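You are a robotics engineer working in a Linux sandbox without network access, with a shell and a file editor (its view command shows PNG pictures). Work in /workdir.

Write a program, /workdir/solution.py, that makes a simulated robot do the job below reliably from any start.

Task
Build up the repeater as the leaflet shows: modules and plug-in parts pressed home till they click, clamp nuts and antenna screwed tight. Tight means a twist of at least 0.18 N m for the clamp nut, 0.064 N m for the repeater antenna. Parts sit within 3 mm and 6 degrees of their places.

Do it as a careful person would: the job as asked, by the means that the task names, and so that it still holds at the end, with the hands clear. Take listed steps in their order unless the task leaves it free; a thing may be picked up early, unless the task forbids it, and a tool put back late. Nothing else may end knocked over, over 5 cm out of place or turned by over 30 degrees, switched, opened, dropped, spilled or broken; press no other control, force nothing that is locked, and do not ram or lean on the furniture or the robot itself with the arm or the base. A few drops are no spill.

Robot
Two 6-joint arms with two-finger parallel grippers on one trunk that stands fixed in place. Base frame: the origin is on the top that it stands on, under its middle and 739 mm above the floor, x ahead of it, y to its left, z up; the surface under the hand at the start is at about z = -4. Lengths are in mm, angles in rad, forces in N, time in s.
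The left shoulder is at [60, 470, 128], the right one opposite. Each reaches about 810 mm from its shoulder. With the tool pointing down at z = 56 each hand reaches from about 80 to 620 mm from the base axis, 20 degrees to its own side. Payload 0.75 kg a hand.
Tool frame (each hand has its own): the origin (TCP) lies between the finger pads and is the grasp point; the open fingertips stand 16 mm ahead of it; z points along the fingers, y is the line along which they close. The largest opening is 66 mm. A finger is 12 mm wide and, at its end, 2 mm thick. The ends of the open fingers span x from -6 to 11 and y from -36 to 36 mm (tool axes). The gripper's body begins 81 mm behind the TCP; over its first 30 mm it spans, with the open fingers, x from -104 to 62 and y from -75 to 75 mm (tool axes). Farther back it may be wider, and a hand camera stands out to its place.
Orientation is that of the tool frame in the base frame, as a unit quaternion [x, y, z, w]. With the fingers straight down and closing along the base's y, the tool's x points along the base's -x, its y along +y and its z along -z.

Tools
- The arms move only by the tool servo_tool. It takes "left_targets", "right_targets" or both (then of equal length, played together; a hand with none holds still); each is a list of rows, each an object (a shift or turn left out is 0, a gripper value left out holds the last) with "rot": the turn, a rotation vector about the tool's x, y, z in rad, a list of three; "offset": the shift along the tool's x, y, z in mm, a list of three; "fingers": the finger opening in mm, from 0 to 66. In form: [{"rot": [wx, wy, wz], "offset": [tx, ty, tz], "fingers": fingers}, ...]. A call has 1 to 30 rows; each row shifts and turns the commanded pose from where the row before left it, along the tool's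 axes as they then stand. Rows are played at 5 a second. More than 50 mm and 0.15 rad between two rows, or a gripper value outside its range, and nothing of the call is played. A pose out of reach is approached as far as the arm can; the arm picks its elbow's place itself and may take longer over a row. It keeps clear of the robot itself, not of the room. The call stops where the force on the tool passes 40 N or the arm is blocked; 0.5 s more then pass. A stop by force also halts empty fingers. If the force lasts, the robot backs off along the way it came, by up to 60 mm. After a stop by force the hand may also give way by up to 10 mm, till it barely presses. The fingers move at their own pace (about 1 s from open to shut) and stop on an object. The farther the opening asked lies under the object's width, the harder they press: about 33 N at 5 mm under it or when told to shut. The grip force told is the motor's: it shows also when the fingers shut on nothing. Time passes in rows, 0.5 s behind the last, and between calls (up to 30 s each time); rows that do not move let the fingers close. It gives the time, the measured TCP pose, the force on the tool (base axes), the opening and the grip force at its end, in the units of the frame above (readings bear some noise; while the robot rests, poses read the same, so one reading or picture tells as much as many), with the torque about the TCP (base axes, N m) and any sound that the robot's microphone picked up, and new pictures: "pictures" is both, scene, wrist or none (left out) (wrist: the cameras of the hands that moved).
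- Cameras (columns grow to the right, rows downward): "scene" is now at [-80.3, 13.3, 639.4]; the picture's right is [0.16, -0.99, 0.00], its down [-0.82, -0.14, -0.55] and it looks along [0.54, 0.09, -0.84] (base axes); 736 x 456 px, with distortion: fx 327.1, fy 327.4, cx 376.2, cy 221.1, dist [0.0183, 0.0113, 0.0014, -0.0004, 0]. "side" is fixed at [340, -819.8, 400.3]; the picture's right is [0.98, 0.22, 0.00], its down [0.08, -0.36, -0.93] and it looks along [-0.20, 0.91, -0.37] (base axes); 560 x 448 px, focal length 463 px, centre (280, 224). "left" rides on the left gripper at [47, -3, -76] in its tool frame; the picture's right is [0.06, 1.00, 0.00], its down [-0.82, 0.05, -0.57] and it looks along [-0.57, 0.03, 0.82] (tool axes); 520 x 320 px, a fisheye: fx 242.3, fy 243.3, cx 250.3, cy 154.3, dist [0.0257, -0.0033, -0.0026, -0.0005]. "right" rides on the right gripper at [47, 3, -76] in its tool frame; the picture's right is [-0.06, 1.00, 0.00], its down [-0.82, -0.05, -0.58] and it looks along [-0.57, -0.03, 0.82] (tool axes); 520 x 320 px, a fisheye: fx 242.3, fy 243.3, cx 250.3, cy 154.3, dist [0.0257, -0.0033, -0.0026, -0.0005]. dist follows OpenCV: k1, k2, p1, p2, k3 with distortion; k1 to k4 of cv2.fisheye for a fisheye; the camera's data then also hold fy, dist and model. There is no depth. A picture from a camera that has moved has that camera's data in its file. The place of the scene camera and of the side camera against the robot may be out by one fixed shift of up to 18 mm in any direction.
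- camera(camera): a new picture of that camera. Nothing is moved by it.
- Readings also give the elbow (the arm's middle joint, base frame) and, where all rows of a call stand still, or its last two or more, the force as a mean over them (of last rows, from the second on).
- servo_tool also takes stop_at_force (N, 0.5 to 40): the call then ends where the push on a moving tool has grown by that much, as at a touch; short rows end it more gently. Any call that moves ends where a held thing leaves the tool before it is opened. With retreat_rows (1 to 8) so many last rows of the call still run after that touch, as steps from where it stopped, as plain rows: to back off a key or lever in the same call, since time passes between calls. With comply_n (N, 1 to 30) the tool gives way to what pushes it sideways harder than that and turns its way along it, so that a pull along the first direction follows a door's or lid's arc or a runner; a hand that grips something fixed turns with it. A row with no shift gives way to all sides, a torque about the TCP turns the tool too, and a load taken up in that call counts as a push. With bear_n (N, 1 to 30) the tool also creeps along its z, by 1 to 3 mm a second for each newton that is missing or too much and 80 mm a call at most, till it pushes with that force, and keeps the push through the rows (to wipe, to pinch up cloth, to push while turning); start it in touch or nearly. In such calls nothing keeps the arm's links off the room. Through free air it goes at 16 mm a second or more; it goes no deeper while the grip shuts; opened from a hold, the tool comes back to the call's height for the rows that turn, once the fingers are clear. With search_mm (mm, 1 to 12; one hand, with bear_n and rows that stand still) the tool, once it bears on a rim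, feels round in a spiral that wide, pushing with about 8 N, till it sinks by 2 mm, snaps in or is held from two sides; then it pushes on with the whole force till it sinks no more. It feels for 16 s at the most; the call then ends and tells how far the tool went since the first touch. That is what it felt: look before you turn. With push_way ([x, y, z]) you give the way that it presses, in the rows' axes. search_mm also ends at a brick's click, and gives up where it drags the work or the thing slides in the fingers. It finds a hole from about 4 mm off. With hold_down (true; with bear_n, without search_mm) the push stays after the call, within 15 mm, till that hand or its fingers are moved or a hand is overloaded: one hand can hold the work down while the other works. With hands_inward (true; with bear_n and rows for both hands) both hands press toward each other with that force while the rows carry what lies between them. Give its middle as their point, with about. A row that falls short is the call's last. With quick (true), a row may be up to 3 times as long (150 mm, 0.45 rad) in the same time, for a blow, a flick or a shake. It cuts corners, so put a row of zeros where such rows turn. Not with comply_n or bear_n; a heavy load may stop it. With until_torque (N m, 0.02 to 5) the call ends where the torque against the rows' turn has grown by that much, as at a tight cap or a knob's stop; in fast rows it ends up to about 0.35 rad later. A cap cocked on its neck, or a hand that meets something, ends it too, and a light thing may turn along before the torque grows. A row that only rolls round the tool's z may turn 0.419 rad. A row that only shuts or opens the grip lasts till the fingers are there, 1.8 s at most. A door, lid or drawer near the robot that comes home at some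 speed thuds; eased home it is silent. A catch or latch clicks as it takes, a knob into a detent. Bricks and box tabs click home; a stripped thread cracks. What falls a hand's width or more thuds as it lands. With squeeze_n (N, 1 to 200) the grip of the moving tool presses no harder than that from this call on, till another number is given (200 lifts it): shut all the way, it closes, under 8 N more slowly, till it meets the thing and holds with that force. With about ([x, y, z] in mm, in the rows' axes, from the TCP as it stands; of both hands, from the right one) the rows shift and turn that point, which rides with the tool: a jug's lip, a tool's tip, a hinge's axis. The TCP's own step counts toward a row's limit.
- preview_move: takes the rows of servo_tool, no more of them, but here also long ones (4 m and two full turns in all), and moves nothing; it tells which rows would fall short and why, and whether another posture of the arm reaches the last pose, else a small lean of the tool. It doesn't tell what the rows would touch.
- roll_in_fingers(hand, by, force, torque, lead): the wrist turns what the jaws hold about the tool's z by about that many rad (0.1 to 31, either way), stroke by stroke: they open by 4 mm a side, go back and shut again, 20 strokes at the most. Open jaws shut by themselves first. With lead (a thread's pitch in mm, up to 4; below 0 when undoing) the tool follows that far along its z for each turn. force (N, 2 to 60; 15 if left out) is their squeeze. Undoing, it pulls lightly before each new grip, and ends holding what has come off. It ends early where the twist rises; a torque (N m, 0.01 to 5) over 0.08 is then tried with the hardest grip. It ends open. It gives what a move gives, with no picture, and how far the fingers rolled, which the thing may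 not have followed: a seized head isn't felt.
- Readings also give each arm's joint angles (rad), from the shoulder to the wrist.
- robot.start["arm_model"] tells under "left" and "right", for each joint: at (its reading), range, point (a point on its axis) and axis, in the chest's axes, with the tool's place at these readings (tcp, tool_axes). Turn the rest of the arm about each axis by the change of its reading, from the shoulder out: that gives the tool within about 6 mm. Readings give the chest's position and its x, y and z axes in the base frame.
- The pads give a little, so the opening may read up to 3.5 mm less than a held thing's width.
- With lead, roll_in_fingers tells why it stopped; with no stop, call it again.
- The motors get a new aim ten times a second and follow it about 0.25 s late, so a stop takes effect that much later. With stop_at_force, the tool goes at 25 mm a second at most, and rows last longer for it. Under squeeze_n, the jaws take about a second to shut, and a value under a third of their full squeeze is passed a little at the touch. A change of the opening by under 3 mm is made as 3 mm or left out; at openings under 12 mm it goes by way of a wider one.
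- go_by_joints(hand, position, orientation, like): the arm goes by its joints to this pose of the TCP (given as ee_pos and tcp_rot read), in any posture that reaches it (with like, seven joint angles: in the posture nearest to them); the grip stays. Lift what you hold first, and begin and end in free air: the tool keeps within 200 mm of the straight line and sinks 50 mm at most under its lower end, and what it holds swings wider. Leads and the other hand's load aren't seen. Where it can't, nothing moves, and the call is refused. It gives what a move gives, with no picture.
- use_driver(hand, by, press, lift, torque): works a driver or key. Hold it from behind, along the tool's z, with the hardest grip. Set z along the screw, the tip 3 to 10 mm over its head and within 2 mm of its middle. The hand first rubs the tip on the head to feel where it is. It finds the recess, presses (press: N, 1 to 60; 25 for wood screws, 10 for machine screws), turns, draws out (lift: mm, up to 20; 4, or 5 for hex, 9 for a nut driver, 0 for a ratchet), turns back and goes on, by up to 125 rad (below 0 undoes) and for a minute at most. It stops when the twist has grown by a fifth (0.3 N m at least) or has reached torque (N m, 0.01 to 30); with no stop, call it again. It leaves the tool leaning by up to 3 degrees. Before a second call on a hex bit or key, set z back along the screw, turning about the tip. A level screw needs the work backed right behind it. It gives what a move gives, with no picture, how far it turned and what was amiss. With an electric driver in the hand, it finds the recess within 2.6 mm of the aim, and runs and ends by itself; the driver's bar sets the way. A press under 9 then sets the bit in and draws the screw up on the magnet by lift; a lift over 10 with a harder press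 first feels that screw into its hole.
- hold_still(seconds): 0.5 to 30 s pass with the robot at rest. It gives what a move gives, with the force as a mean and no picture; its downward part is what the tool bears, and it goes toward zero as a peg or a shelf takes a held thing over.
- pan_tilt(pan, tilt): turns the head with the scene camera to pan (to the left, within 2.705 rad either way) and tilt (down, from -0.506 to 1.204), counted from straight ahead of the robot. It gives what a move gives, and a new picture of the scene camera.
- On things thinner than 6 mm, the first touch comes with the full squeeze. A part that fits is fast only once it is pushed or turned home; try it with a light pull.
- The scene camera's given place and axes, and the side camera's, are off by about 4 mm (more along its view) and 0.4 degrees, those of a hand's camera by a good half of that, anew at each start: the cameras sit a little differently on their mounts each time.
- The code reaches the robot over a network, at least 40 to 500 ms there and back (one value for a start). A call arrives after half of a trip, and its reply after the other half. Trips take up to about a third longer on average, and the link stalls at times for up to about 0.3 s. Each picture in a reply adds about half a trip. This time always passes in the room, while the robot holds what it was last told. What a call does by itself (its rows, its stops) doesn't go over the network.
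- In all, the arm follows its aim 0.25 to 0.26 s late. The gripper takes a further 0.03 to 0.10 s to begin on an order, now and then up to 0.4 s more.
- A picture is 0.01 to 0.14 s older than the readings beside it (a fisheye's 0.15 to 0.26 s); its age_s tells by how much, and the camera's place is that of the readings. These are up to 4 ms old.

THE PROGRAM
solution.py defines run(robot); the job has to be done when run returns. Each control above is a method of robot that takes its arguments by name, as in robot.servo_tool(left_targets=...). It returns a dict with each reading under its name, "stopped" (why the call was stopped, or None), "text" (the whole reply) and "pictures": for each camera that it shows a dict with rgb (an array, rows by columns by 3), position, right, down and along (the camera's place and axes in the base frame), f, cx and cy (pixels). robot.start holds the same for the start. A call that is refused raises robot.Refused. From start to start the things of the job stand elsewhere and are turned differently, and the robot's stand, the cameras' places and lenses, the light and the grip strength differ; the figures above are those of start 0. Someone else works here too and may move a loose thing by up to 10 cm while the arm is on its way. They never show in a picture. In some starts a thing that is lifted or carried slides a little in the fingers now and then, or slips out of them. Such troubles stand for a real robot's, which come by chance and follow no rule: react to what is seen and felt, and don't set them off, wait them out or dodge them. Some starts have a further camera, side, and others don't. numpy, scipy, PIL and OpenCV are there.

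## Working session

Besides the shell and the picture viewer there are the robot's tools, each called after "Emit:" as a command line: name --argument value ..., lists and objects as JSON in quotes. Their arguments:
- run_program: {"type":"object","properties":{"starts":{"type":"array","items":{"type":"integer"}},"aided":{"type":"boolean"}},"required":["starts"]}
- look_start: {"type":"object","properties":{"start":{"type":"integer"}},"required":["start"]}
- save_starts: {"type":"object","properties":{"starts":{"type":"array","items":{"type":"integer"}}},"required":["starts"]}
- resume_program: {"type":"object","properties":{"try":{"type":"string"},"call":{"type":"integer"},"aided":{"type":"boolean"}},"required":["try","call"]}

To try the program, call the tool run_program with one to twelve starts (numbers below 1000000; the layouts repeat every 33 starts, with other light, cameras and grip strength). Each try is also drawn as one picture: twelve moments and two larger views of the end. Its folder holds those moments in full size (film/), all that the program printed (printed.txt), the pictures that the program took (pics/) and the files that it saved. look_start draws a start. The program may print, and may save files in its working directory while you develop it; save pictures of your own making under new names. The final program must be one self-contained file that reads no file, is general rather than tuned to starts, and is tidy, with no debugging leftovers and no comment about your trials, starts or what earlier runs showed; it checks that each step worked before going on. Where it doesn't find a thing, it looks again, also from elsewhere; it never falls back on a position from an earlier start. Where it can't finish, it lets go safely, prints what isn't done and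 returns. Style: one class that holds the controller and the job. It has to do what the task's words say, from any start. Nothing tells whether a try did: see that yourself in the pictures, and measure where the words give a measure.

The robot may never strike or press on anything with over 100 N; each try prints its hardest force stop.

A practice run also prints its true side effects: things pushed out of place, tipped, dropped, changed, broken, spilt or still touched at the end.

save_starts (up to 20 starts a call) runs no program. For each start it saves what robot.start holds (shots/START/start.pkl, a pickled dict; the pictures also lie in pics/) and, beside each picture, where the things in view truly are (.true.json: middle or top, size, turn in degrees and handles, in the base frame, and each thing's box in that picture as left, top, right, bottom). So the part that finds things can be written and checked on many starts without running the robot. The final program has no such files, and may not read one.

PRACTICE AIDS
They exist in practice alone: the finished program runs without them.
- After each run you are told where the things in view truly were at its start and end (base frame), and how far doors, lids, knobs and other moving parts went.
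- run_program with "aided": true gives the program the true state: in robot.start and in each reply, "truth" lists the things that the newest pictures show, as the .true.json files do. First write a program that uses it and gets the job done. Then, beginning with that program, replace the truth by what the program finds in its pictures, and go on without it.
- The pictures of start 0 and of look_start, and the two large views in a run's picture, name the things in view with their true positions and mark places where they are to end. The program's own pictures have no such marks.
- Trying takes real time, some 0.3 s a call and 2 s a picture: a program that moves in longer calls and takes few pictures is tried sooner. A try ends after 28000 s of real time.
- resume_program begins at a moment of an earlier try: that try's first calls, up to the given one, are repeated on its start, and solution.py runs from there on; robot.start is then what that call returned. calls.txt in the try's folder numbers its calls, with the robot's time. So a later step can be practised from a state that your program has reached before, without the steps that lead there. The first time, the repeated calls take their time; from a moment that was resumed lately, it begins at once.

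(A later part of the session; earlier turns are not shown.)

```bash
cd /workdir && cat src/p8_handle.py src/p9_job.py
```

```text
    # ------------------------------------------------------------ handling

    def check_grip(self, hand):
        """Finds in the last picture how the held part sits in the fingers. A single unclear picture is passed over."""
        part, tool = self.held, self.tool(hand)
        view = make_view(self.reading["pictures"][hand])
        view.pose, view.leniency = tool @ nudged(self.mounts[hand], self.state[MOUNTS[hand]]), 0.5
        result, slid = find_grip(view, part, tool, self.grips, max(self.shares[-2:]))
        self.shares.append(result.share)
        if max(self.shares[-2:]) < 0.4 or self.opening(hand) < 3:
            raise RuntimeError("it is not seen in the fingers")
        if result.share >= 0.4:
            # The outline of the dark knob tells little of its distance.
            pose = plumbed(view, part, result.pose, tool @ self.grips[0]) if part.kind == "knob" else result.pose
            self.grip = inverse(tool) @ pose
            if slid:
                self.grips[1:] = *self.grips[1:][-1:], self.grip
        part.pose = tool @ self.grip

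    def approach(self, part, hand, pose, opening):
        """Takes the tool to a pose near the part, and finds the part anew from there."""
        self.travel(hand, joints_for(hand, pose), fingers=opening, pictures="wrist")
        view = self.last_view(hand)
        view.leniency = 0.4
        result = refit([view], part, part.pose, RESTING * 1.5, self.hiders(part))
        if result.found[0] < 0.5 * result.sought[0] - 3:
            raise RuntimeError("it is not where it was")
        if result.share > 0.5 and result.sought[0] > 10:
            part.pose = result.pose

    def pick(self, part, move):
        """Takes the part up. Grasps like this one count as a little worse from now on, so that a new attempt differs."""
        hand, grasps = move.hand, part.grasps
        alike = (grasps.poses[:, :3, 2] @ (part.twins @ move.grasp)[:, :3, 2].T).max(1) > 0.96
        grasps.costs = grasps.costs + 0.6 * (alike & (grasps.widths == move.width))
        self.approach(part, hand, part.pose @ move.grasp @ shift(z=-STANDOFF), OPEN)
        goal = part.pose @ move.grasp
        self.glide(hand, goal @ shift(z=-STANDOFF + 8), 3, fingers=min(move.width + PICK_GAPE, OPEN))
        self.trim(hand)
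        self.glide(hand, goal, 6, 2)
        self.settle(hand)
        self.fingers(hand, 0)
        if abs(self.opening(hand) - move.width + 1) > 4:
            raise RuntimeError("the fingers did not close on it")
        grip = inverse(self.tool(hand)) @ part.pose
        grip[1, 3] -= place(grip, move.grasp[:3, 3])[1]
        self.held, self.grip = part, grip @ inverse(move.twin)
        self.grips, self.shares = [self.grip], [0.72]
        self.glide(hand, shift(z=part.lift) @ goal, 8, 2, pictures="wrist")
        self.check_grip(hand)

    def let_go(self, hand, gape):
        """Opens the fingers by the gape and draws them back."""
        self.relax(hand, 1.0)
        part, self.held = self.held, None
        part.pose = self.tool(hand) @ self.grip
        self.fingers(hand, min(self.opening(hand) + gape + 1, OPEN))

    def put(self, part, hand, pose):
        self.travel(hand, joints_for(hand, shift(z=25) @ pose @ inverse(self.grip)), pictures="wrist")
        self.check_grip(hand)
        self.check_room(hand, pose)
        goal = pose @ inverse(self.grip)
        self.glide(hand, shift(z=7) @ goal, 6)
        self.trim(hand)
        self.glide(hand, shift(z=-1.5) @ goal, 3)
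        self.let_go(hand, PICK_GAPE)
        part.pose = pose
        self.glide(hand, goal @ shift(z=-STANDOFF), 8)

    def lay_down(self, part, hand):
        """Sets the held part on the table, as low as its grip allows."""
        rests = turn("y", np.pi + np.arange(-75, 76, 3) * DEG) @ self.grip
        rests[:, :3, 3] -= place(rests, part.middle)
        rests[:, 2, 3] -= place(rests, part.balls[:, :3])[..., 2].min(1)
        stops = self.stops_for(part, rests)
        joints = joints_for(hand, np.array([stops, shift(z=40) @ stops, stops @ inverse(self.grip) @ shift(z=-STANDOFF) @ self.grip])
                            @ inverse(self.grip))
        cost = (20 * place(stops, part.middle)[:, 2] / part.size.max() + 0.01 * rows_for(joints[0] - self.joints(hand))
                + 20 * np.maximum(0.2 - joint_room(joints).min(0), 0))
        order, bodies = np.argsort(cost), self.bodies(part)
        order = order[joint_room(joints[:, order]).min(0) > -0.05]
        for batch in np.array_split(order, len(order) // 100 + 1):
            good = batch[self.room_at(hand, joints[0, batch], min(self.opening(hand) + PICK_GAPE, OPEN), bodies) > -0.5]
            if len(good):
                return self.put(part, hand, stops[good[0]])
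        raise RuntimeError("there is no room to set it down")

    def drag(self, part):
        """Drags a part that can't be gripped into the open, with the fingertips on its top."""
        touch, planned = self.plan_drag(part), part.pose
        hand, push = touch.hand, 15 if part.size.max() > 100 else 6
        self.approach(part, hand, shift(z=30) @ touch.pose, touch.width)
        start = shift(*place(part.pose, part.middle)[:2] - place(planned, part.middle)[:2]) @ touch.pose
        self.glide(hand, shift(z=12) @ start, 4)
        self.trim(hand)
        self.glide(hand, shift(z=3) @ start, 3)
        self.glide(hand, start, 2, 3, push=push)
        self.glide(hand, shift(*touch.way) @ start, 4, 2, push=push)
        if self.lag(hand)[2] > -4:
            part.pose = shift(*(touch.way + self.lag(hand)[:3])[:2]) @ part.pose
        self.glide(hand, shift(*touch.way + 30 * EZ) @ start, 8)

    def find_seat(self, part, hand):
        """The part's seat, as the last picture shows it from where the hand is reckoned to be."""
        view = self.last_view(hand)
        self.register(view)
        seat = self.camera_of(view, self.state) @ inverse(view.pose) @ self.chassis() @ part.seat
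        if self.held:
            self.check_grip(hand)
        hosts = [host for host in self.parts[:4] if host.seated and part.kind in PLUGS
                 and abs(host.seat[0, 3] - part.seat[0, 3]) < 30]
        if hosts:
            spread = [0.8, 0.8, 0.4, 0.003, 0.003, 0.006]
            found = [refit([view], host, seat @ inverse(part.seat) @ host.seat, spread, self.hiders(host)).pose
                     @ inverse(host.seat) @ part.seat for host in hosts]
            seat = nudged(seat, np.mean([difference(pose, seat) for pose in found], 0))
        return seat

    def landing(self, part, hand, rim):
        """By the last picture: the seat, where the held part is from it, how high it stands and whether it is in."""
        seat = self.find_seat(part, hand)
        tool = inverse(seat) @ self.tool(hand)
        miss = step_of(tool @ self.grip)
        height = miss[2] + abs(miss[[4, 3]]) @ part.size[:2] / 2
        if part.kind in TORQUES:
            entered = norm(miss[:2]) < 2.6 and -3 < miss[2] - part.proud < 1.8
        else:
            entered = height < max(rim - 3.2, part.proud + 2.3) and norm(miss[:2]) < 5
        return Record(seat=seat, miss=miss[:3], height=height, entered=entered)

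    def hover(self, part, hand):
        """Brings the held part over its seat, and gives that."""
        seat = self.chassis() @ part.seat
        self.check_room(hand, shift(z=part.lift - 15) @ seat)
        self.travel(hand, joints_for(hand, shift(z=part.lift) @ seat @ inverse(self.grip)), pictures="wrist")
        seat = self.find_seat(part, hand)
        self.check_room(hand, shift(z=part.depth + 5) @ seat)
        self.glide(hand, shift(z=part.depth + 11) @ seat @ inverse(self.grip), 8, 2, pictures="wrist")
        self.trim(hand)
        return self.find_seat(part, hand)

    def check_room(self, hand, pose):
        """Makes sure that the hand can bring the held part, as that sits in the fingers now, to a pose."""
        tool = pose @ inverse(self.grip)
        room = clearance(balls_at(tool, np.r_[HAND_BALLS, finger_balls(self.opening(hand))]), self.bodies())
        if room < -2.5 or joint_room(joints_for(hand, tool)) < -0.08:
            raise RuntimeError("it has slid too far in the fingers")

    def check_hold(self, part, hand, seat):
        """Makes sure that the part is held well enough to be seated."""
        self.check_room(hand, seat @ shift(z=part.proud))
        if clearance(np.r_[FINGER_TIP - 2 * EZ, 0][None], [(part.model, self.grip)]) > 0:
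            raise RuntimeError("it hangs by its edge")

    def insert(self, part, hand):
        """Lowers the held part into its seat. Where it lands on the rim, the next likeliest place is tried."""
        seat, rim, dip = self.hover(part, hand), part.depth, 2 if part.kind in TORQUES else 6
        offsets, bias = np.stack(np.mgrid[-7:7.1:0.25, -7:7.1:0.25], -1), np.zeros(2)
        chances = (3 + norm(offsets) ** 2 / 2 + 1.2 * (offsets @ self.grip[1, :2]) ** 2) ** -2
        for _ in range(14):
            self.check_hold(part, hand, seat)
            aim = offsets.reshape(-1, 2)[ndimage.gaussian_filter(chances, 3).argmax()]
            above, near, down = seat @ shift(*aim - bias, rim + np.array([4, 3 - dip, -dip])) @ inverse(self.grip)
            self.glide(hand, above, 2)
            if part.kind == "knob":
                self.feel(hand)
            else:
                self.glide(hand, near, 1.2)
                self.glide(hand, down, 1, 2, push=7 if part.kind in PLUGS else 1, pictures="wrist")
            bias += 0.6 * (np.clip(self.lag(hand)[:3] @ seat[:3, :2], -2.5, 2.5) - bias)
            landing = self.landing(part, hand, rim)
            if landing.entered and part.kind in PLUGS:
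                self.push_home(hand, shift(z=-landing.miss[2]) @ self.tool(hand), 13, 31)
                if not self.clicked:
                    self.relax(hand, 6, pictures="wrist")
                    landing = self.landing(part, hand, rim)
            # The tall key would tip over if it were let go before it clicks.
            if self.clicked or (landing.entered and (part.kind != "key" or landing.miss[2] < 2.5)):
                break
            seat, rim = landing.seat, np.clip(landing.height, rim, part.depth + (0 if part.kind == "module" else 3))
            chances *= 1 - 0.85 * np.exp(-(norm(offsets - landing.miss[:2]) / 1.1) ** 4)
            chances *= 1 - 0.3 * np.exp(-norm(offsets - aim) ** 2)
            self.relax(hand)
            self.glide(hand, shift(z=8) @ self.tool(hand), 3)
        else:
            raise RuntimeError("it does not go in")
        if part.kind not in PLUGS:
            self.glide(hand, landing.seat @ shift(*landing.miss[:2], part.proud) @ inverse(self.grip), 1.5, 2,
                       push=6 if part.kind == "module" else 2)
            if self.lag(hand)[2] > 7:
                raise RuntimeError("it does not go in")
        self.let_go(hand, SEAT_GAPE + 1)
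        self.check_seat(part, hand)

    def feel(self, hand):
        """Lowers the held part lightly, and feels round till it sinks."""
        self.command("servo_tool", **{f"{hand}_targets": [{}] * 3}, bear_n=4, search_mm=3.5,
                     push_way=(-self.tool(hand)[2, :3]).tolist())
        self.take_aim(hand)
        self.relax(hand, 5, pictures="wrist")

    def push_home(self, hand, pose, push, hardest):
        """Pushes down toward a tool pose, harder whenever it stalls, till there is a click; gives the height left."""
        height, limit = (self.tool(hand) - pose)[2, 3], min(hardest, 32)
        while not self.clicked and height > -4 and push < hardest and norm(self.reading[f"{hand}_contact_force"]) < limit:
            self.glide(hand, shift(z=max(height - 2, 0)) @ pose, 2, 3, push=push)
            height, before = (self.tool(hand) - pose)[2, 3], height
            push += 5 if before - height < 1.5 else 2
        return height

    def check_seat(self, part, hand):
        """Draws the open hand back, and looks whether the part stands in its seat."""
        self.glide(hand, leaned(hand, self.tool(hand) @ shift(z=-STANDOFF)), 6, 2, pictures="wrist")
        view = self.last_view(hand)
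        view.leniency = 0.5
        self.register(view)
        sway = 1.5 + part.tilt * 6
        result = refit([view], part, part.pose, np.array([sway, sway, 3, part.tilt / 2, part.tilt / 2, 0.02]), self.hiders(part), 3)
        part.pose = result.pose
        if not self.clicked and not (result.share > 0.45 and self.in_seat(part)):
            raise RuntimeError("it does not stand in its seat")

    def in_seat(self, part):
        """Whether the part stands in its seat, if not yet home."""
        pose = max(inverse(self.chassis() @ part.seat) @ part.pose @ part.twins, key=lambda pose: pose[0, 0])
        foot, turned = place(pose, (part.top - part.size[2]) * EZ), step_of(pose)[3:]
        return norm(foot[:2]) < 4.5 and -5 < pose[2, 3] < part.proud + 5 and norm(turned[:2]) < part.tilt and abs(turned[2]) < 0.25

    def press(self, part):
        """Presses a part that stands in its seat home with the shut fingertips."""
        seat = self.chassis() @ part.seat
        touch = self.plan_touch(part, seat, place(seat, min(part.top, 60) * EZ))
        if touch is None:
            raise RuntimeError("no hand can press it")
        self.travel(touch.hand, joints_for(touch.hand, shift(z=30) @ touch.pose), fingers=0)
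        self.glide(touch.hand, shift(z=part.proud + 1) @ touch.pose, 3)
        height = self.push_home(touch.hand, touch.pose, 6, 50)
        self.glide(touch.hand, shift(z=30) @ touch.pose, 8)
        if not self.clicked and not -4 < height < 1:
            raise RuntimeError("it does not click")

    def roll(self, hand, angle, **options):
        """Turns the tool about its own axis."""
        count = int(abs(angle) / 0.41) + 1
        self.aims[hand], self.goals[hand] = self.aims[hand] @ turn("z", angle), self.goals[hand] + (0, 0, 0, 0, 0, angle)
        self.command("servo_tool", **{f"{hand}_targets": [{"rot": [0, 0, angle / count]}] * count}, **options)

    def stroke(self, part, hand, pose, angle, push=0.0, **options):
        """Grips a part at a tool pose, turns it and goes back open; gives whether its twist ended the turn."""
        start = joints_for(hand, leaned(hand, pose))
        self.relax(hand, goal=start)
        self.fingers(hand, 0)
        if abs(self.opening(hand) - part.grasps.widths[0]) > 3:
            raise RuntimeError("the fingers did not close on it")
        if push:
            self.relax(hand, push, self.goals[hand])
        self.roll(hand, angle, **options)
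        stop = self.reading["stopped"]
        if push and not stop:
            self.relax(hand, goal=self.goals[hand])
        self.fingers(hand, part.size[0] + PICK_GAPE)
        if stop and "torque" not in stop:
            raise RuntimeError(stop)
        if stop:
            self.take_aim(hand)
        self.roll(hand, start[5] - self.goals[hand][5])
        return bool(stop)

    def screw(self, part):
        """Runs a part down its thread and tightens it."""
        hold = shift(z=max(part.top - 24, 3.5) + FINGER_TIP[2]) @ turn("y", np.pi)
        seat, torque = self.chassis() @ part.seat, TORQUES[part.kind]
        hand = min(HANDS, key=lambda hand: norm(seat[:3, 3] - SHOULDERS[hand]))
        start = turn("z", joints_for(hand, seat @ hold)[5] + STROKE / 2) @ shift(z=np.clip((part.pose - seat)[2, 3], 0, part.proud))
        above = leaned(hand, seat @ start @ hold @ shift(z=-STANDOFF))
        self.travel(hand, joints_for(hand, above), fingers=part.size[0] + PICK_GAPE, pictures="wrist")
        seat = self.find_seat(part, hand)
        part.pose = seat @ start
        self.glide(hand, leaned(hand, part.pose @ hold), 6, 2)
        self.settle(hand)
        for count in range(14):
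            grasp = part.pose @ hold @ shift(-part.size[0] / 10)
            if (self.stroke(part, hand, part.pose @ hold, STROKE, 3.0 * (count == 0), until_torque=0.6 * torque)
                    and any(self.stroke(part, hand, grasp, 1.0, until_torque=1.05 * torque) for _ in range(4))):
                break
            part.pose[2, 3] = max(part.pose[2, 3] - PITCH * STROKE / (2 * np.pi), seat[2, 3])
        else:
            raise RuntimeError("it does not get tight")
        # A stop turns the hand back a little, so the last strokes go on till the pads slip.
        for _ in range(3):
            self.stroke(part, hand, grasp, 0.6)
        reckoned = part.pose[2, 3]
        self.check_seat(part, hand)
        if min(reckoned, part.pose[2, 3]) > seat[2, 3] + 3.4:
            raise RuntimeError("it is tight before it is down")


    # ------------------------------------------------------------ the whole job

    def back_off(self):
        """After a mishap: frees the busy hand, and sets down what it holds."""
        hand, part = self.busy, self.held
        if hand is None:
            return
        self.relax(hand)
        if part and self.opening(hand) < 3:
            part.pose, self.held = self.tool(hand) @ self.grip, None
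            middle = place(part.pose, part.middle)
            part.pose[:3, 3] += on_top(middle[None], self.supports(part))[0] + 10 * EZ - middle
        elif part and self.clicked:
            self.let_go(hand, 0)
        close = self.room_at(hand, self.joints(hand), self.opening(hand), self.bodies()) < 10
        if self.held:
            if close:
                self.glide(hand, leaned(hand, shift(z=part.lift - 10) @ self.tool(hand)), 6)
            self.lay_down(part, hand)
        elif close:
            self.fingers(hand, min(self.opening(hand) + 4, OPEN))
            self.glide(hand, leaned(hand, self.tool(hand) @ shift(z=-STANDOFF)), 6)

    def uncover(self, part):
        """Sets loose parts that lie on this one, or on its trace, aside; gives whether there were any."""
        moved = False
        for other in self.parts:
            pose = part.trace if part.pose is None else part.pose
            if other is part or other.seated or other.pose is None or pose is None:
                continue
            if part.pose is None and np.median(other.size) < 0.7 * np.median(part.size):
                continue
            if (clearance(balls_at(other.pose, other.balls), [(part.model, pose)]) < 12
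                    and self.inspect(other, []) and (part.pose is None or lies_on(other, part))):
                move = self.plan(other, aside=True)
                if move:
                    self.pick(other, move)
                    self.put(other, move.hand, move.stop)
                    moved = True
        return moved

    def fetch(self, part):
        """Takes the part up so that it can be seated, if need be by way of the table; gives the hand."""
        for _ in range(7):
            move = self.plan(part)
            if move is None:
                self.drag(part)
                self.locate(part)
                continue
            self.pick(part, move)
            if move.stop is None:
                return move.hand
            self.put(part, move.hand, move.stop)
        raise RuntimeError("no grasp leads to its place")

    def install(self, part):
        """Takes a part from wherever it is to its seat and makes it fast."""
        if not self.clicked:
            self.uncover(part)
            self.locate(part)
            if self.uncover(part):
                self.locate(part)
            if not self.in_seat(part):
                self.insert(part, self.fetch(part))
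        if part.kind in TORQUES:
            self.screw(part)
        elif part.kind != "bar" and not self.clicked:
            self.press(part)
        part.pose, part.seated, self.clicked = self.chassis() @ part.seat, True, False

    def attempt(self, what, step, *arguments):
        """Does a step, and anew after each mishap; gives whether it got done."""
        for count in range(ATTEMPTS):
            try:
                if count:
                    self.back_off()
                step(*arguments)
                return True
            except (RuntimeError, ValueError, IndexError, cv2.error, self.robot.Refused) as trouble:
                print(f"{what}, attempt {count + 1}: {trouble}")
        return False

    def withdraw(self):
        self.back_off()
        self.park()

    def build(self):
        """Fits the parts in the leaflet's order, as far as it gets, and takes the hands away."""
        self.find_mounts()
        if self.attempt("looking round", self.take_stock):
            for part in self.parts:
                if not self.attempt(part.name, self.install, part):
                    break
        if not self.attempt("withdrawing", self.withdraw):
            print("Not done: taking the hands away.")
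        undone = [part.name for part in self.parts if not part.seated]
        print(f"Not done: {', '.join(undone)}." if undone else "The repeater is built up.")


def run(robot):
    RepeaterJob(robot).build()
```

```bash
cd /workdir && cat src/p6b_search.py src/p7_plan.py
```

```text
    # ------------------------------------------------------------ finding the parts

    def supports(self, part):
        """The wide things that the part may rest on, as (model, pose) pairs."""
        return [(TABLE, self.bench()), *self.hiders()[:2], *self.pads] + [
            (other.model, other.pose) for other in self.parts[:4] if other.pose is not None and other is not part]

    def feet(self, part, point):
        """Points near this one at each height at which the part may rest there."""
        around = point + max(0.4 * np.median(part.size), 12) * np.array([0 * EX, EX, -EX, EY, -EY])
        levels = on_top(around, self.supports(part))[:, 2]
        if part.kind == "bar":
            return [at(*point[:2], z) for z in np.unique([levels.max(), *self.bench()[2, 3] + (0, BAR_REST)])]
        stacked = np.maximum(levels, on_top(around, self.hiders(part))[:, 2])
        return [at(*point[:2], z) for z in np.unique([*levels, stacked[0], stacked.max()])]

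    def survey(self):
        """Looks the whole bench over with the head's camera and the hands', each time from other sides."""
        self.park()
        self.command("pan_tilt", pan=0.1, tilt=1.1)
        scene, again = self.last_view("scene"), self.state[BENCH_PLACE].any()
        if again:
            self.register(scene)
        elif not self.find_bench(scene):
            raise RuntimeError("the chassis and the tray are not seen")
        views = []
        for hand, outlooks in OUTLOOKS.items():
            for x, y, bearing in outlooks + again * self.dice.uniform(-50, 50, np.shape(outlooks)):
                views.append(self.look_at([hand], place(self.bench(), at(x, y, 10)), 300, bearing=bearing * DEG))
        for view in filter(None, views):
            view.pose = self.camera_of(view, self.state)
        return [scene, *filter(None, views)]

    def search(self, parts, views):
        """Gives each of these parts the pose that the views bear out best, or else only a trace of where it may be."""
        lasts = {part.name: [] if part.pose is None else [part.pose] for part in parts}
        for part in parts:
            part.pose = None
        x, y = np.meshgrid(np.arange(-600, 720, GRID), np.arange(-420, 360, GRID))
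        ground = on_top(place(self.bench(), np.dstack([x, y, 0 * x])), self.supports(parts[0]))
        parts = sorted(parts, key=lambda part: (part.size.max() < 100, part.holder is None, PAINTS[part.paint] is None,
                                                -part.size.max()))
        for height, group in itertools.groupby(parts, lambda part: 22 if part.size.max() > 100 else 8):
            drapes = [drape(view, ground + height * EZ, self.bodies()[1:]) for view in views]
            for part in group:
                hints = [place(pose, part.middle) for pose in lasts[part.name]]
                hints += [] if part.holder is None else [place(self.tray(), part.holder)]
                hints = [np.unravel_index(norm((ground - point)[..., :2]).argmin(), x.shape) for point in hints]
                others = [(other.model, other.pose) for other in self.parts if other.pose is not None
                          and (PAINTS[part.paint] is None or other.paint == part.paint)]
                cells = [(i, j) for i, j in (*hints, *blobs(paint_map(drapes, ground, part.paint), part, 24))
                         if all(norm(ground[i, j, :2] - point[:2]) > 22 for point in part.ruled_out)
                         and clearance(np.r_[ground[i, j] + height * EZ, 0][None], others) > 2]
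                best, part.trace = 0.4, shift(*ground[cells[0]]) @ part.rests[0] if cells else None
                for (rank, (i, j)), choice in itertools.product(enumerate(cells), range(min(len(views), 2))):
                    if best > 0.84 - 0.005 * rank:
                        break
                    view = views[np.argsort([-weights[i - 2:i + 3, j - 2:j + 3].sum() for _, weights in drapes])[choice]]
                    result = recognise([view], part, self.feet(part, ground[i, j]), 1.3 * height, self.hiders(part),
                                       lasts[part.name] if (i, j) in hints[:1] else ())
                    merit = result.belief - 0.005 * rank + 0.2 * ((i, j) in hints and result.belief > 0.55)
                    if merit > best:
                        best, part.pose = merit + 0.04, result.pose
                for view in views:
                    view.slopes.clear()

    def take_stock(self):
        """Finds the bench, the parts and the pad that the clamp bar lies on."""
        self.search(self.parts, self.survey())
        for part in self.parts:
            if part.kind == "bar" and part.pose is not None:
                pose = shift(*part.pose[:2, 3], self.bench()[2, 3] + BAR_REST) @ turn("z", heading(part.pose[:2, 0]))
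                self.pads = [(BAR_PAD, pose)]

    def inspect(self, part, views):
        """Looks closely at a part, from more sides till it is clear how it lies; gives the belief in that, if any."""
        looks, sides = [], []
        standing = self.chassis() @ part.seat @ shift(z=part.proud)
        for count in range(5):
            point = place(part.pose, part.middle)
            toward = unit(min((shoulder - point for shoulder in SHOULDERS.values()), key=norm)) - 1.3 * sum(sides)
            aslant = max(unit(part.sides @ part.pose[:3, :3].T), key=lambda side: side[:2] @ toward[:2] - 9 * (side[2] < 0.2))
            sides.append(aslant if count or on_end(part, part.pose) else EZ)
            view = self.look_at(HANDS, point, 125 + part.size.max() / 2, sides[-1], without=part)
            if view is None:
                break
            looks.append(view)
            guesses = [pose for pose in (part.pose, standing) if norm(place(pose, part.middle) - point) < 30]
            result = recognise(looks[-3:], part, self.feet(part, point), 14, self.hiders(part), guesses)
            if result.belief < min(0.36 + 0.1 * count, 0.54):
                break
            part.pose = result.pose
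            if result.belief > (0.56 if count else 0.78) and (result.sure or self.in_seat(part)):
                self.check_neighbours(part, view)
                return result.belief
        views += looks[-1:]
        return 0.0

    def check_neighbours(self, part, view):
        """Brings the poses of the other loose parts in a close view up to date."""
        for other in self.parts:
            if other is part or other.seated or other.pose is None or norm((other.pose - view.pose)[:3, 3]) > 260:
                continue
            last, result = other.pose, refit([view], other, other.pose, RESTING * 1.5, self.hiders(other))
            if result.sought[0] > 20 and result.share > 0.55:
                other.pose = result.pose
            elif result.sought[0] > 20 and result.share < 0.3:
                self.search([other], [view])
                if other.pose is None or norm((other.pose - last)[:3, 3]) > 130:
                    other.pose = last

    def locate(self, part):
        """Finds a part: where it was last, else nearby, else anywhere on the bench.

        Much on the bench is grey, so a weak find of a grey part counts only if there is no better one.
        """
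        views, last, finds = [], part.pose, [(0.0, None)]

        def confirmed():
            point, belief = place(part.pose, part.middle), self.inspect(part, views)
            if belief and (belief > 0.68 or PAINTS[part.paint] or self.in_seat(part)):
                part.ruled_out.clear()
                return True
            part.ruled_out.append(point)
            finds.append((belief, part.pose))
            return False

        def found(tries):
            for _ in range(tries * bool(views)):
                self.search([part], views)
                if part.pose is None or confirmed():
                    return part.pose is not None
            return False

        if last is not None:
            if confirmed():
                return
            if not finds[-1][0]:
                part.ruled_out.pop()
            point = on_top(place(last, part.middle[None]), self.supports(part))[0]
            views += filter(None, [self.look_at(HANDS, point, 260, bearing=bearing) for bearing in (-1.6, 1.6)])
            if found(2):
                return
        views = self.survey()
        if found(2):
            return
        self.search([other for other in self.parts if not other.seated], views)
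        if not found(3):
            part.ruled_out = part.ruled_out[2:] if part.pose is not None else []
            _, part.pose = max(finds, key=lambda find: find[0])
            if part.pose is None:
                raise RuntimeError("it is not seen")

    # ------------------------------------------------------------ planning

    def grasp_costs(self, part, poses, usable, gape):
        """By pose, hand and grasp: how awkward it is to hold the part there; infinite where it can't be."""
        grasps, bodies = part.grasps, self.bodies(part)
        costs = np.full((len(poses), len(HANDS), len(usable)), np.inf)
        pairs = np.argwhere(usable & (poses[:, 2, :3] @ grasps.poses[:, :3, 2].T < -0.3))
        for batch in np.array_split(pairs, len(pairs) // 1500 + 1):
            for side, hand in enumerate(HANDS):
                tools = poses[batch[:, 0]] @ grasps.poses[batch[:, 1]]
                joints = joints_for(hand, np.array([tools, tools @ shift(z=-STANDOFF), shift(z=part.lift) @ tools]))
                slack = np.where(abs(joints - joints[0]).max((0, 2)) < 0.7, joint_room(joints).min(0), -1)
                some = np.flatnonzero(slack > 0)
                _, fore, tool = arm_frames(hand, joints[:2, some])
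                room = clearance(np.concatenate([balls_at(tool, HAND_BALLS), balls_at(fore, FOREARM_BALLS)], 2), bodies).min(0)
                some, room = some[room > 3], room[room > 3]
                widths, gaps = grasps.widths[batch[some, 1]], np.zeros(len(some))
                for width in np.unique(widths):
                    opening, alike = min(width + gape, OPEN), some[widths == width]
                    balls = np.vstack([finger_balls(opening)]
                                      + [finger_balls(opening)[::3] - (0, 0, back, 0) for back in (20, STANDOFF)])
                    gaps[widths == width] = np.minimum(clearance(balls_at(tools[alike], balls), bodies, 4.0),
                                                       self.own_room(hand, joints[:, alike], opening).min(0))
                cost = (0.06 * np.maximum(15 - room, 0) + 0.25 * (4 - gaps) + 4 * np.maximum(0.25 - slack[some], 0)
                        + (1 + tools[some, 2, 2]) + 12 * stretch(joints[:, some]).max(0))
                costs[batch[some, 0], side, batch[some, 1]] = np.where(gaps > 0.3, cost, np.inf)
        return costs

    def free_spots(self, part):
        """Points on the table, well apart, with room for the part and the fingers."""
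        x, y = np.meshgrid(np.arange(-360, 481, 20), np.arange(-260, 141, 20))
        feet = place(self.bench(), np.c_[x.ravel(), y.ravel(), 0 * x.ravel()])
        balls = np.c_[feet + 5 * EZ, np.full(len(feet), min(norm(part.size[[0, 2]]) / 2, 45))]
        room = clearance(balls[:, None], self.bodies(part)[1:], 70.0)
        reach = np.array([abs(norm(feet - shoulder) - 440) for shoulder in SHOULDERS.values()])
        merit = np.where(room > 18, room - 0.2 * reach.min(0) - 0.05 * reach.max(0), -np.inf)
        spots = []
        while len(spots) < 14 and np.isfinite(merit.max()):
            spots.append(feet[merit.argmax()])
            merit[norm(feet - spots[-1]) < 75] = -np.inf
        return spots

    def stops_for(self, part, rests):
        """Poses in which the part can be set down on the table in one of these ways."""
        stops = np.array([shift(*spot) @ turn("z", yaw * DEG) @ rest
                          for spot in self.free_spots(part) for yaw in range(0, 360, 30) for rest in rests]).reshape(-1, 4, 4)
        return stops[clearance(balls_at(stops, part.balls), self.bodies(part)[1:]) > 15]

    def plan(self, part, aside=False):
        """The first move of the easiest way to the part's seat: a hand, a grasp and where to set it down, if at all.

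        With aside the way has to lead over the table. None if there is no way.
        """
        grasps = part.grasps
        starts, seats = part.pose @ part.twins, self.chassis() @ part.seat @ part.twins
        first = self.grasp_costs(part, starts, np.ones(len(grasps.costs), bool), PICK_GAPE)
        if not np.isfinite(first).any():
            return None
        last = self.grasp_costs(part, shift(z=part.proud) @ seats, grasps.final, SEAT_GAPE)
        take, seat = first.min(0) + grasps.costs, last.min(0) + grasps.views
        onward, stops = seat, None
        for breadth in (30, 150):
            if (take + onward).min() < (5 + 2 * REGRASP if breadth > 30 else 5 * (not aside)):
                break
            usable = np.zeros(len(grasps.costs), bool)
            for costs in (*take, *(seat + grasps.costs)):
                ranked = np.argsort(costs)[:np.isfinite(costs).sum()]
                usable[ranked[:breadth // 2]] = usable[ranked[::len(ranked) // breadth + 1]] = True
            usable[grasps.costs == 0] |= breadth > 30
            stops = self.stops_for(part, part.rests)
            middle = self.grasp_costs(part, stops, usable, PICK_GAPE)
            for _ in range(3):
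                via = middle + (middle + grasps.costs + onward).min((1, 2), keepdims=True) + REGRASP
                onward = np.minimum(seat, via.min(0, initial=np.inf))
        total = take + (via.min(0, initial=np.inf) if aside else onward)
        if not np.isfinite(total.min()):
            return None
        side, grasp = np.unravel_index(total.argmin(), total.shape)
        part.pose = starts[first[:, side, grasp].argmin()]
        direct = onward[side, grasp] == seat[side, grasp] and not aside
        return Record(hand=HANDS[side], index=grasp, grasp=grasps.poses[grasp], width=grasps.widths[grasp], cost=total.min(),
                      twin=part.twins[last[:, side, grasp].argmin() * direct],
                      stop=None if direct else stops[via[:, side, grasp].argmin()])

    def plan_touch(self, part, pose, point, way=0 * EX, width=0.0):
        """A hand and a tool pose that put the fingertips, a width apart, on a point of the part's top, and can go on by a way."""
        yaw, lean = (a.ravel() * DEG for a in np.meshgrid(range(0, 360, 15), range(-60, 61, 6)))
        edge = np.clip(lean / 0.3, -1, 1) * (4.85 if way.any() else 0)
        poses = shift(*point) @ shift(z=(4.85 - abs(edge)) * abs(np.sin(lean))) @ turn("z", heading(pose[:2, 0]) + yaw)
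        poses = poses @ turn("y", np.pi + lean) @ shift(edge) @ shift(*-FINGER_TIP)
        others, costs = self.bodies(part), []
        for hand in HANDS:
            joints = joints_for(hand, np.array([poses, shift(*way) @ poses, shift(z=30) @ poses, shift(*way + 30 * EZ) @ poses]))
            slack = np.where(abs(joints - joints[0]).max((0, 2)) < 1, joint_room(joints).min(0), -1)
            room = np.minimum(self.room_at(hand, joints[0], width, others + [(part.model, shift(z=-3) @ pose)]),
                              self.room_at(hand, joints[1], width, others))
            cost = (3 * abs(lean) + 6 * np.maximum(0.3 - slack, 0) + np.maximum(2.5 - room, 0) + 0.6 * (hand != self.busy)
                    + 0.1 * abs(joints[0] - self.joints(hand)).sum(1) + 12 * stretch(joints[:2]).max(0))
            costs.append(np.where((slack > 0) & (room > 0), cost, np.inf))
        side, best = np.unravel_index(np.argmin(costs), (len(HANDS), len(poses)))
        return Record(hand=HANDS[side], pose=poses[best], way=way, width=width) if np.isfinite(costs[side][best]) else None

    def plan_drag(self, part):
        """A touch that drags the part along a free, straight way to where more grasps reach it."""
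        yaws, lengths = np.arange(0, 360, 20) * DEG + heading(self.bench()[:2, 0]), np.arange(0, 121, 5)
        ways = lengths[:, None, None] * turn("z", yaws)[:, :3, 0]
        poses = shift(*np.moveaxis(ways, -1, 0)) @ part.pose
        room = clearance(balls_at(shift(z=4) @ poses, part.balls), self.bodies(part), 1.0)
        ends = (np.minimum.accumulate(room) > room[0] - 1.5) & (lengths[:, None] % 30 == 0) & (lengths[:, None] > 0)
        ends[ends] = [not unsound(part, pose, self.hiders(part)) for pose in poses[ends]]
        costs = self.grasp_costs(part, (poses[ends][:, None] @ part.twins).reshape(-1, 4, 4), part.grasps.costs < 0.4, PICK_GAPE)
        counts = np.isfinite(costs).sum((1, 2)).reshape(-1, len(part.twins)).sum(1)
        spare = clearance(balls_at(poses[ends], part.balls), self.bodies(part)[1:], 40.0)
        body, longest = part.model.boxes[0], part.pose[:3, part.size.argmax()] * part.size.max()
        points = place(part.pose, part.middle if part.kind == "antenna" else body.mean(0)) + np.outer((0, -0.2, 0.2), longest)
        width = 5.0 * (min((body[1] - body[0])[abs(part.pose[2, :3]) < 0.8]) > 17)
        for way in ways[ends][np.argsort(norm(ways[ends]) / 300 - spare / 100 - counts / counts.max(initial=1))][:8]:
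            for point in on_top(points - 2 * unit(way), [(part.model, part.pose)]):
                touch = self.plan_touch(part, part.pose, point, way, width) if np.isfinite(point[2]) else None
                if touch:
                    return touch
        raise RuntimeError("the fingers can't get at it")
```

```bash
cd /workdir && cat dev/lg.sh; W=190 dev/lg.sh 029_start255 325 435 'register|^#[0-9]+ (glide|travel)' | head -120
```

```text
#!/bin/bash
# lg.sh RUN FROM TO [exclude-regex]
awk -F'[# ]' -v a=$2 -v b=$3 '$2>=a && $2<=b' /workdir/runs/$1/dbg.txt | grep -v -E "${4:-SNAP|register True}" | sed 's/  */ /g;s/\[ /[/g;s/ \]/]/g' | cut -c1-${W:-140}
#336 1057 SEARCH right clamp nut [394. -94. 30.] .39 .54 .35 .34 .41 .56 .42 .31 .75* .33 .20 .33 .25 .33 .37 .42 .12 .15 .23 .47 .43 .23 .34 .24 .21 .34 .40 .00 .36 .23
#338 1074 inspect right clamp nut right 0.21 False [404. -82. 25.] [0. 0. 1.] [0.23]
#338 1074 SEARCH right clamp nut [-67. -125. 22.] .39 .57* .35 .35 .41 .49 .62 .31 .26 .28 .25 .41 .25 .11 .37 .44 .12 .14 .24 .47 .45 .23 .35 .24 .24 .35 .39 .00 .35 .19 .20 .56 .33 .27 .52
#340 1091 inspect right clamp nut left 0.35 False [-53. -125. 7.] [-0. 0. -1.] [0.35]
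#340 1091 found right clamp nut [-52. 61. 47.] .35 .35 .19 .23 .23 .55* .32 .38 .23 .14 .40 .50 .32 .43 .28 .28 .28 .31 .12 .14 .19 .47 .43 .20 .00 .50
#340 1091 SEARCH right clamp nut [-52. 61. 47.] .23 .55* .35 .35 .19 .23 .23 .55 .32 .38 .42 .31 .40 .50 .22 .29 .26 .12 .25 .37 .38 .44 .28 .31 .12 .14 .19 .47 .43 .20 .00 .50 .39 .00 .38 .
#341 1108 inspect right clamp nut left 0.28 False [-39. 51. 79.] [-0. 0. 1.] [0.28]
#341 1108 SEARCH right clamp nut [218. 35. 31.] .35 .34 .29 .24 .36 .20 .14 .24 .41 .31 .25 .40 .27 .28 .25 .12 .25 .42 .38 .43 .42 .20 .28 .45 .32 .26 .13 .00 .39 .00 .20 .56* .00 .50 .38 .
#342 1117 inspect right clamp nut left 0.13 False [208. 25. 25.] [-0. 0. 1.] [0.13]
#342 1117 SEARCH right clamp nut [-86. -54. 52.] .34 .34 .27 .26 .47* .27 .26 .40 .41 .32 .35 .32 .20 .29 .24 .13 .25 .33 .37 .46 .31 .35 .30 .18 .13 .00 .39 .00 .44 .23 .28 .45 .00 .48 .34 
#344 1130 inspect right clamp nut left 0.62 False [-93. -50. 85.] [-0. -1. -0.] [0.66]
#345 1137 inspect right clamp nut left 0.40 True [-93. -52. 84.] [-0. -1. -0.] [0.65, 0.28]
#345 1137 MISHAP right clamp nut it is not seen
#346 1140 CALL survey
#359 1204 SEARCH right clamp nut [13. 56. 84.] .35 .54 .37 .40 .36 .40 .34 .37 .30 .66* .42 .30 .22 .12 .35 .32 .15 .23 .19 .35 .37 .31 .63 .22 .36 .37 .42 .17 .13 .06 .14 .05 .43 .24 .03 .0
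#360 1213 inspect right clamp nut left 0.32 False [18. 51. 89.] [0. -0. 1.] [0.32]
#360 1213 SEARCH right clamp nut [84. -122. 22.] .36 .54* .36 .40 .34 .36 .45 .17 .60 .59 .31 .37 .36 .34 .29 .57 .20 .40 .15 .24 .19 .35 .29 .48 .43 .17 .15 .03 .13 .06 .27 .42 .13 .06 .48 
#361 1223 inspect right clamp nut left 0.35 False [84. -117. 17.] [0. -0. -1.] [0.35]
#361 1223 found right clamp nut [-7. 2. 52.] .39 .40 .34 .36 .15 .24 .60* .55 .43 .42 .41 .12 .30 .38 .37 .36 .19 .34 .20 .40 .13 .07 .33 .14 .28 .44
#361 1223 found antenna [699. 204. 8.] .46 .52 .49 .51 .54 .53 .55 .52 .59 .47 .41 .55 .47 .30 .46 .52 .19 .27 .56 .42 .42 .32 .29 .25 .22 .21 .46 .03 .31 .37 .53 .74* .25 .33 .18 .05 .46 .1
#361 1223 SEARCH right clamp nut [-7. 2. 52.] .58* .23 .39 .40 .34 .36 .15 .24
#362 1243 inspect right clamp nut left 0.31 False [1. 15. 79.] [0. 0. -1.] [0.31]
#362 1243 SEARCH right clamp nut [-113. 56. 108.] .39 .39 .34 .36 .34 .36 .28 .19 .23 .41 .15 .25 .35 .42 .42 .67* .30 .40 .19 .34 .13 .06 .19 .29 .32 .15 .13 .06 .70 .54 .23 .25 .05 .21
#363 1250 inspect right clamp nut left 0.84 False [-119. 47. 94.] [-0.1 0.3 1.] [0.84]
#364 1254 inspect right clamp nut left 0.84 True [-117. 46. 91.] [-0. 0. 1.] [0.83, 0.83]
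#364 1254 PLAN right clamp nut left w25 c0.0 g0.0 -0>0 seat
#365 1261 approach 0.84/44 [-231.9 0.4 2.2 -0.2 -0.8 -174.9]
#368 1267 fingers 0 -> 24.6 off [-0.4 0.2 -0.5] moved [-0. -0.3 -0.9] 32.5
#369 1270 servo_tool: stopped in row 5 (left hand): the held thing left the tool; | stopped in row 5 (left hand): the held thing left the tool; the commanded pose is now the measured one
#369 1270 MISHAP right clamp nut the held thing left the tool; the commande
#372 1276 inspect right clamp nut left 0.83 False [-119. 43. 94.] [0. -0.3 1.] [0.83]
#373 1283 inspect right clamp nut left 0.59 True [-119. 43. 100.] [0. -1. -0.] [0.0, 0.76]
#375 1296 SEARCH right clamp nut [94. 72. 52.] .61* .00 .54 .00 .39 .27 .34 .00 .66 .00 .20 .00 .33 .00 .42 .00 .18 .00 .28 .05 .04 .04 .26 .00 .20 .00 .54 .00 .19 .00 .65 .33 .06 .06 .43 .0
#376 1303 inspect right clamp nut left 0.24 False [103. 67. 46.] [-0. 0. 1.] [0.24]
#376 1303 SEARCH right clamp nut [82. -122. 6.] .29 .10 .54 .00 .38 .37 .18 .00 .41 .00 .26 .35 .25 .44 .36 .65* .18 .00 .30 .34 .47 .40 .02 .05 .05 .30 .08 .13 .20 .00 .62 .33 .31 .32 .00 .
#377 1312 inspect right clamp nut left 0.29 True [84. -115. 6.] [-0. 0. -1.] [0.29]
#377 1312 CALL survey
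#392 1381 SEARCH right clamp nut [406. -93. 31.] .33 .35 .61 .37 .45 .30 .36 .12 .18 .36 .77* .31 .40 .10 .24 .19 .33 .22 .16 .49 .36 .38
#395 1399 inspect right clamp nut right 0.22 False [405. -83. 25.] [-0. -0. 1.] [0.23]
#395 1399 SEARCH right clamp nut [-66. -123. 22.] .34 .35 .60* .37 .45 .29 .18 .34 .36 .12 .36 .50 .40 .07 .22 .28 .33 .22 .16 .50 .17 .41 .20 .14 .32 .30 .27 .14 .60 .01 .33 .00 .17 .12 .39
#397 1416 inspect right clamp nut left 0.48 False [-52. -124. 7.] [0. 0. 1.] [0.48]
#398 1421 inspect right clamp nut left 0.58 False [-62. -130. 22.] [-0. -1. -0.] [0.0, 0.58]
#399 1428 inspect right clamp nut left 0.40 True [-69. -133. 21.] [-0. 1. 0.] [0.0, 0.38, 0.4]
#399 1428 found right clamp nut [407. 113. 30.] .33 .36 .44* .30 .18 .33 .08 .23 .36 .12 .25 .10 .25 .14 .19 .11 .15 .50 .21 .19 .32 .30 .09 .28
#399 1428 found antenna [392. 86. 48.] .48 .56 .75*
#399 1428 SEARCH right clamp nut [198. -235. 12.] .30 .44 .33 .36 .44 .30 .18 .33 .36 .12 .25 .10 .19 .11 .15 .50 .21 .19 .32 .30 .22 .38 .40 .49 .71* .02 .33 .00 .24 .59 .17 .12 .20 .69 .14
#402 1456 inspect right clamp nut right 0.09 False [210. -228. 7.] [-0. 0. 1.] [0.09]
#402 1456 SEARCH right clamp nut [219. 39. 31.] .33 .36 .44 .30 .18 .33 .36 .12 .25 .10 .19 .11 .15 .50 .21 .19 .32 .30 .22 .38 .40 .49 .33 .00 .24 .59 .17 .12 .20 .69* .14 .00 .07 .26 .25 .
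#403 1464 inspect right clamp nut right 0.16 False [213. 47. 25.] [0. 0. 1.] [0.16]
#403 1464 SEARCH right clamp nut [406. 113. 30.] .34 .36 .28 .43* .18 .19 .37 .12 .26 .10 .00 .00 .18 .11 .16 .49 .13 .14 .22 .28 .39 .38 .39 .51 .02 .01 .32 .00 .17 .10 .38 .35 .26 .19
#404 1472 inspect right clamp nut right 0.29 False [406. 108. 25.] [-0. 0. 1.] [0.29]
#404 1472 PLAN right clamp nut left w25 c0.8 g0.0 -30>60 seat
#406 1484 approach 0.71/22 [-230.4 7.9 17.1 -16.1 -119.4 118.8]
#408 1489 settle [-1.4 -0.2 -2.2] [-5.6 2.2 0.6]
#411 1495 fingers 0 -> 24.1 off [-0.7 -0.1 -0.4] moved [-0.1 -0. -1.] 32.6
#412 1497 servo_tool: stopped in row 3 (left hand): the held thing left the tool; | stopped in row 3 (left hand): the held thing left the tool; the commanded pose is now the measured one
#412 1497 MISHAP right clamp nut the held thing left the tool; the commande
#414 1501 fingers 4 -> 4.0 off [0.8 0.1 0.7] moved [0. 0. 0.] 0.0
#417 1511 inspect right clamp nut left 0.80 False [-119. 41. 93.] [-0. 0. 1.] [0.8]
#418 1516 inspect right clamp nut left 0.81 True [-120. 40. 91.] [-0. 0. 1.] [0.79, 0.82]
#418 1516 PLAN right clamp nut left w25 c0.1 g0.0 -22>-22 seat
#419 1523 approach 0.85/23 [-231.8 -1.2 1.1 0.1 0.7 167.9]
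#422 1529 fingers 0 -> 24.4 off [-0. -0.4 0.3] moved [0.1 0.3 -0.4] 33.0
#423 1532 servo_tool: stopped in row 7 (left hand): the held thing left the tool; | stopped in row 7 (left hand): the held thing left the tool; the commanded pose is now the measured one
#423 1532 MISHAP right clamp nut the held thing left the tool; the commande
#426 1539 inspect right clamp nut left 0.87 False [-123. 33. 91.] [0. -0. 1.] [0.87]
#427 1545 inspect right clamp nut left 0.88 True [-123. 31. 91.] [-0. 0. 1.] [0.88, 0.87]
#427 1545 PLAN right clamp nut left w25 c0.6 g0.6 1>0 seat
#428 1549 approach 0.85/43 [-231.7 -0.9 1.1 -0.9 0.2 -13.8]
#431 1555 fingers 0 -> 24.4 off [-0.8 0.6 -0.1] moved [0.2 -0.4 -0.1] 32.7
#432 1557 servo_tool: stopped in row 5 (left hand): the held thing left the tool; | stopped in row 5 (left hand): the held thing left the tool; the commanded pose is now the measured one
#432 1557 MISHAP right clamp nut the held thing left the tool; the commande
#435 1563 inspect right clamp nut left 0.87 False [-124. 31. 93.] [0. -0. 1.] [0.87]
```

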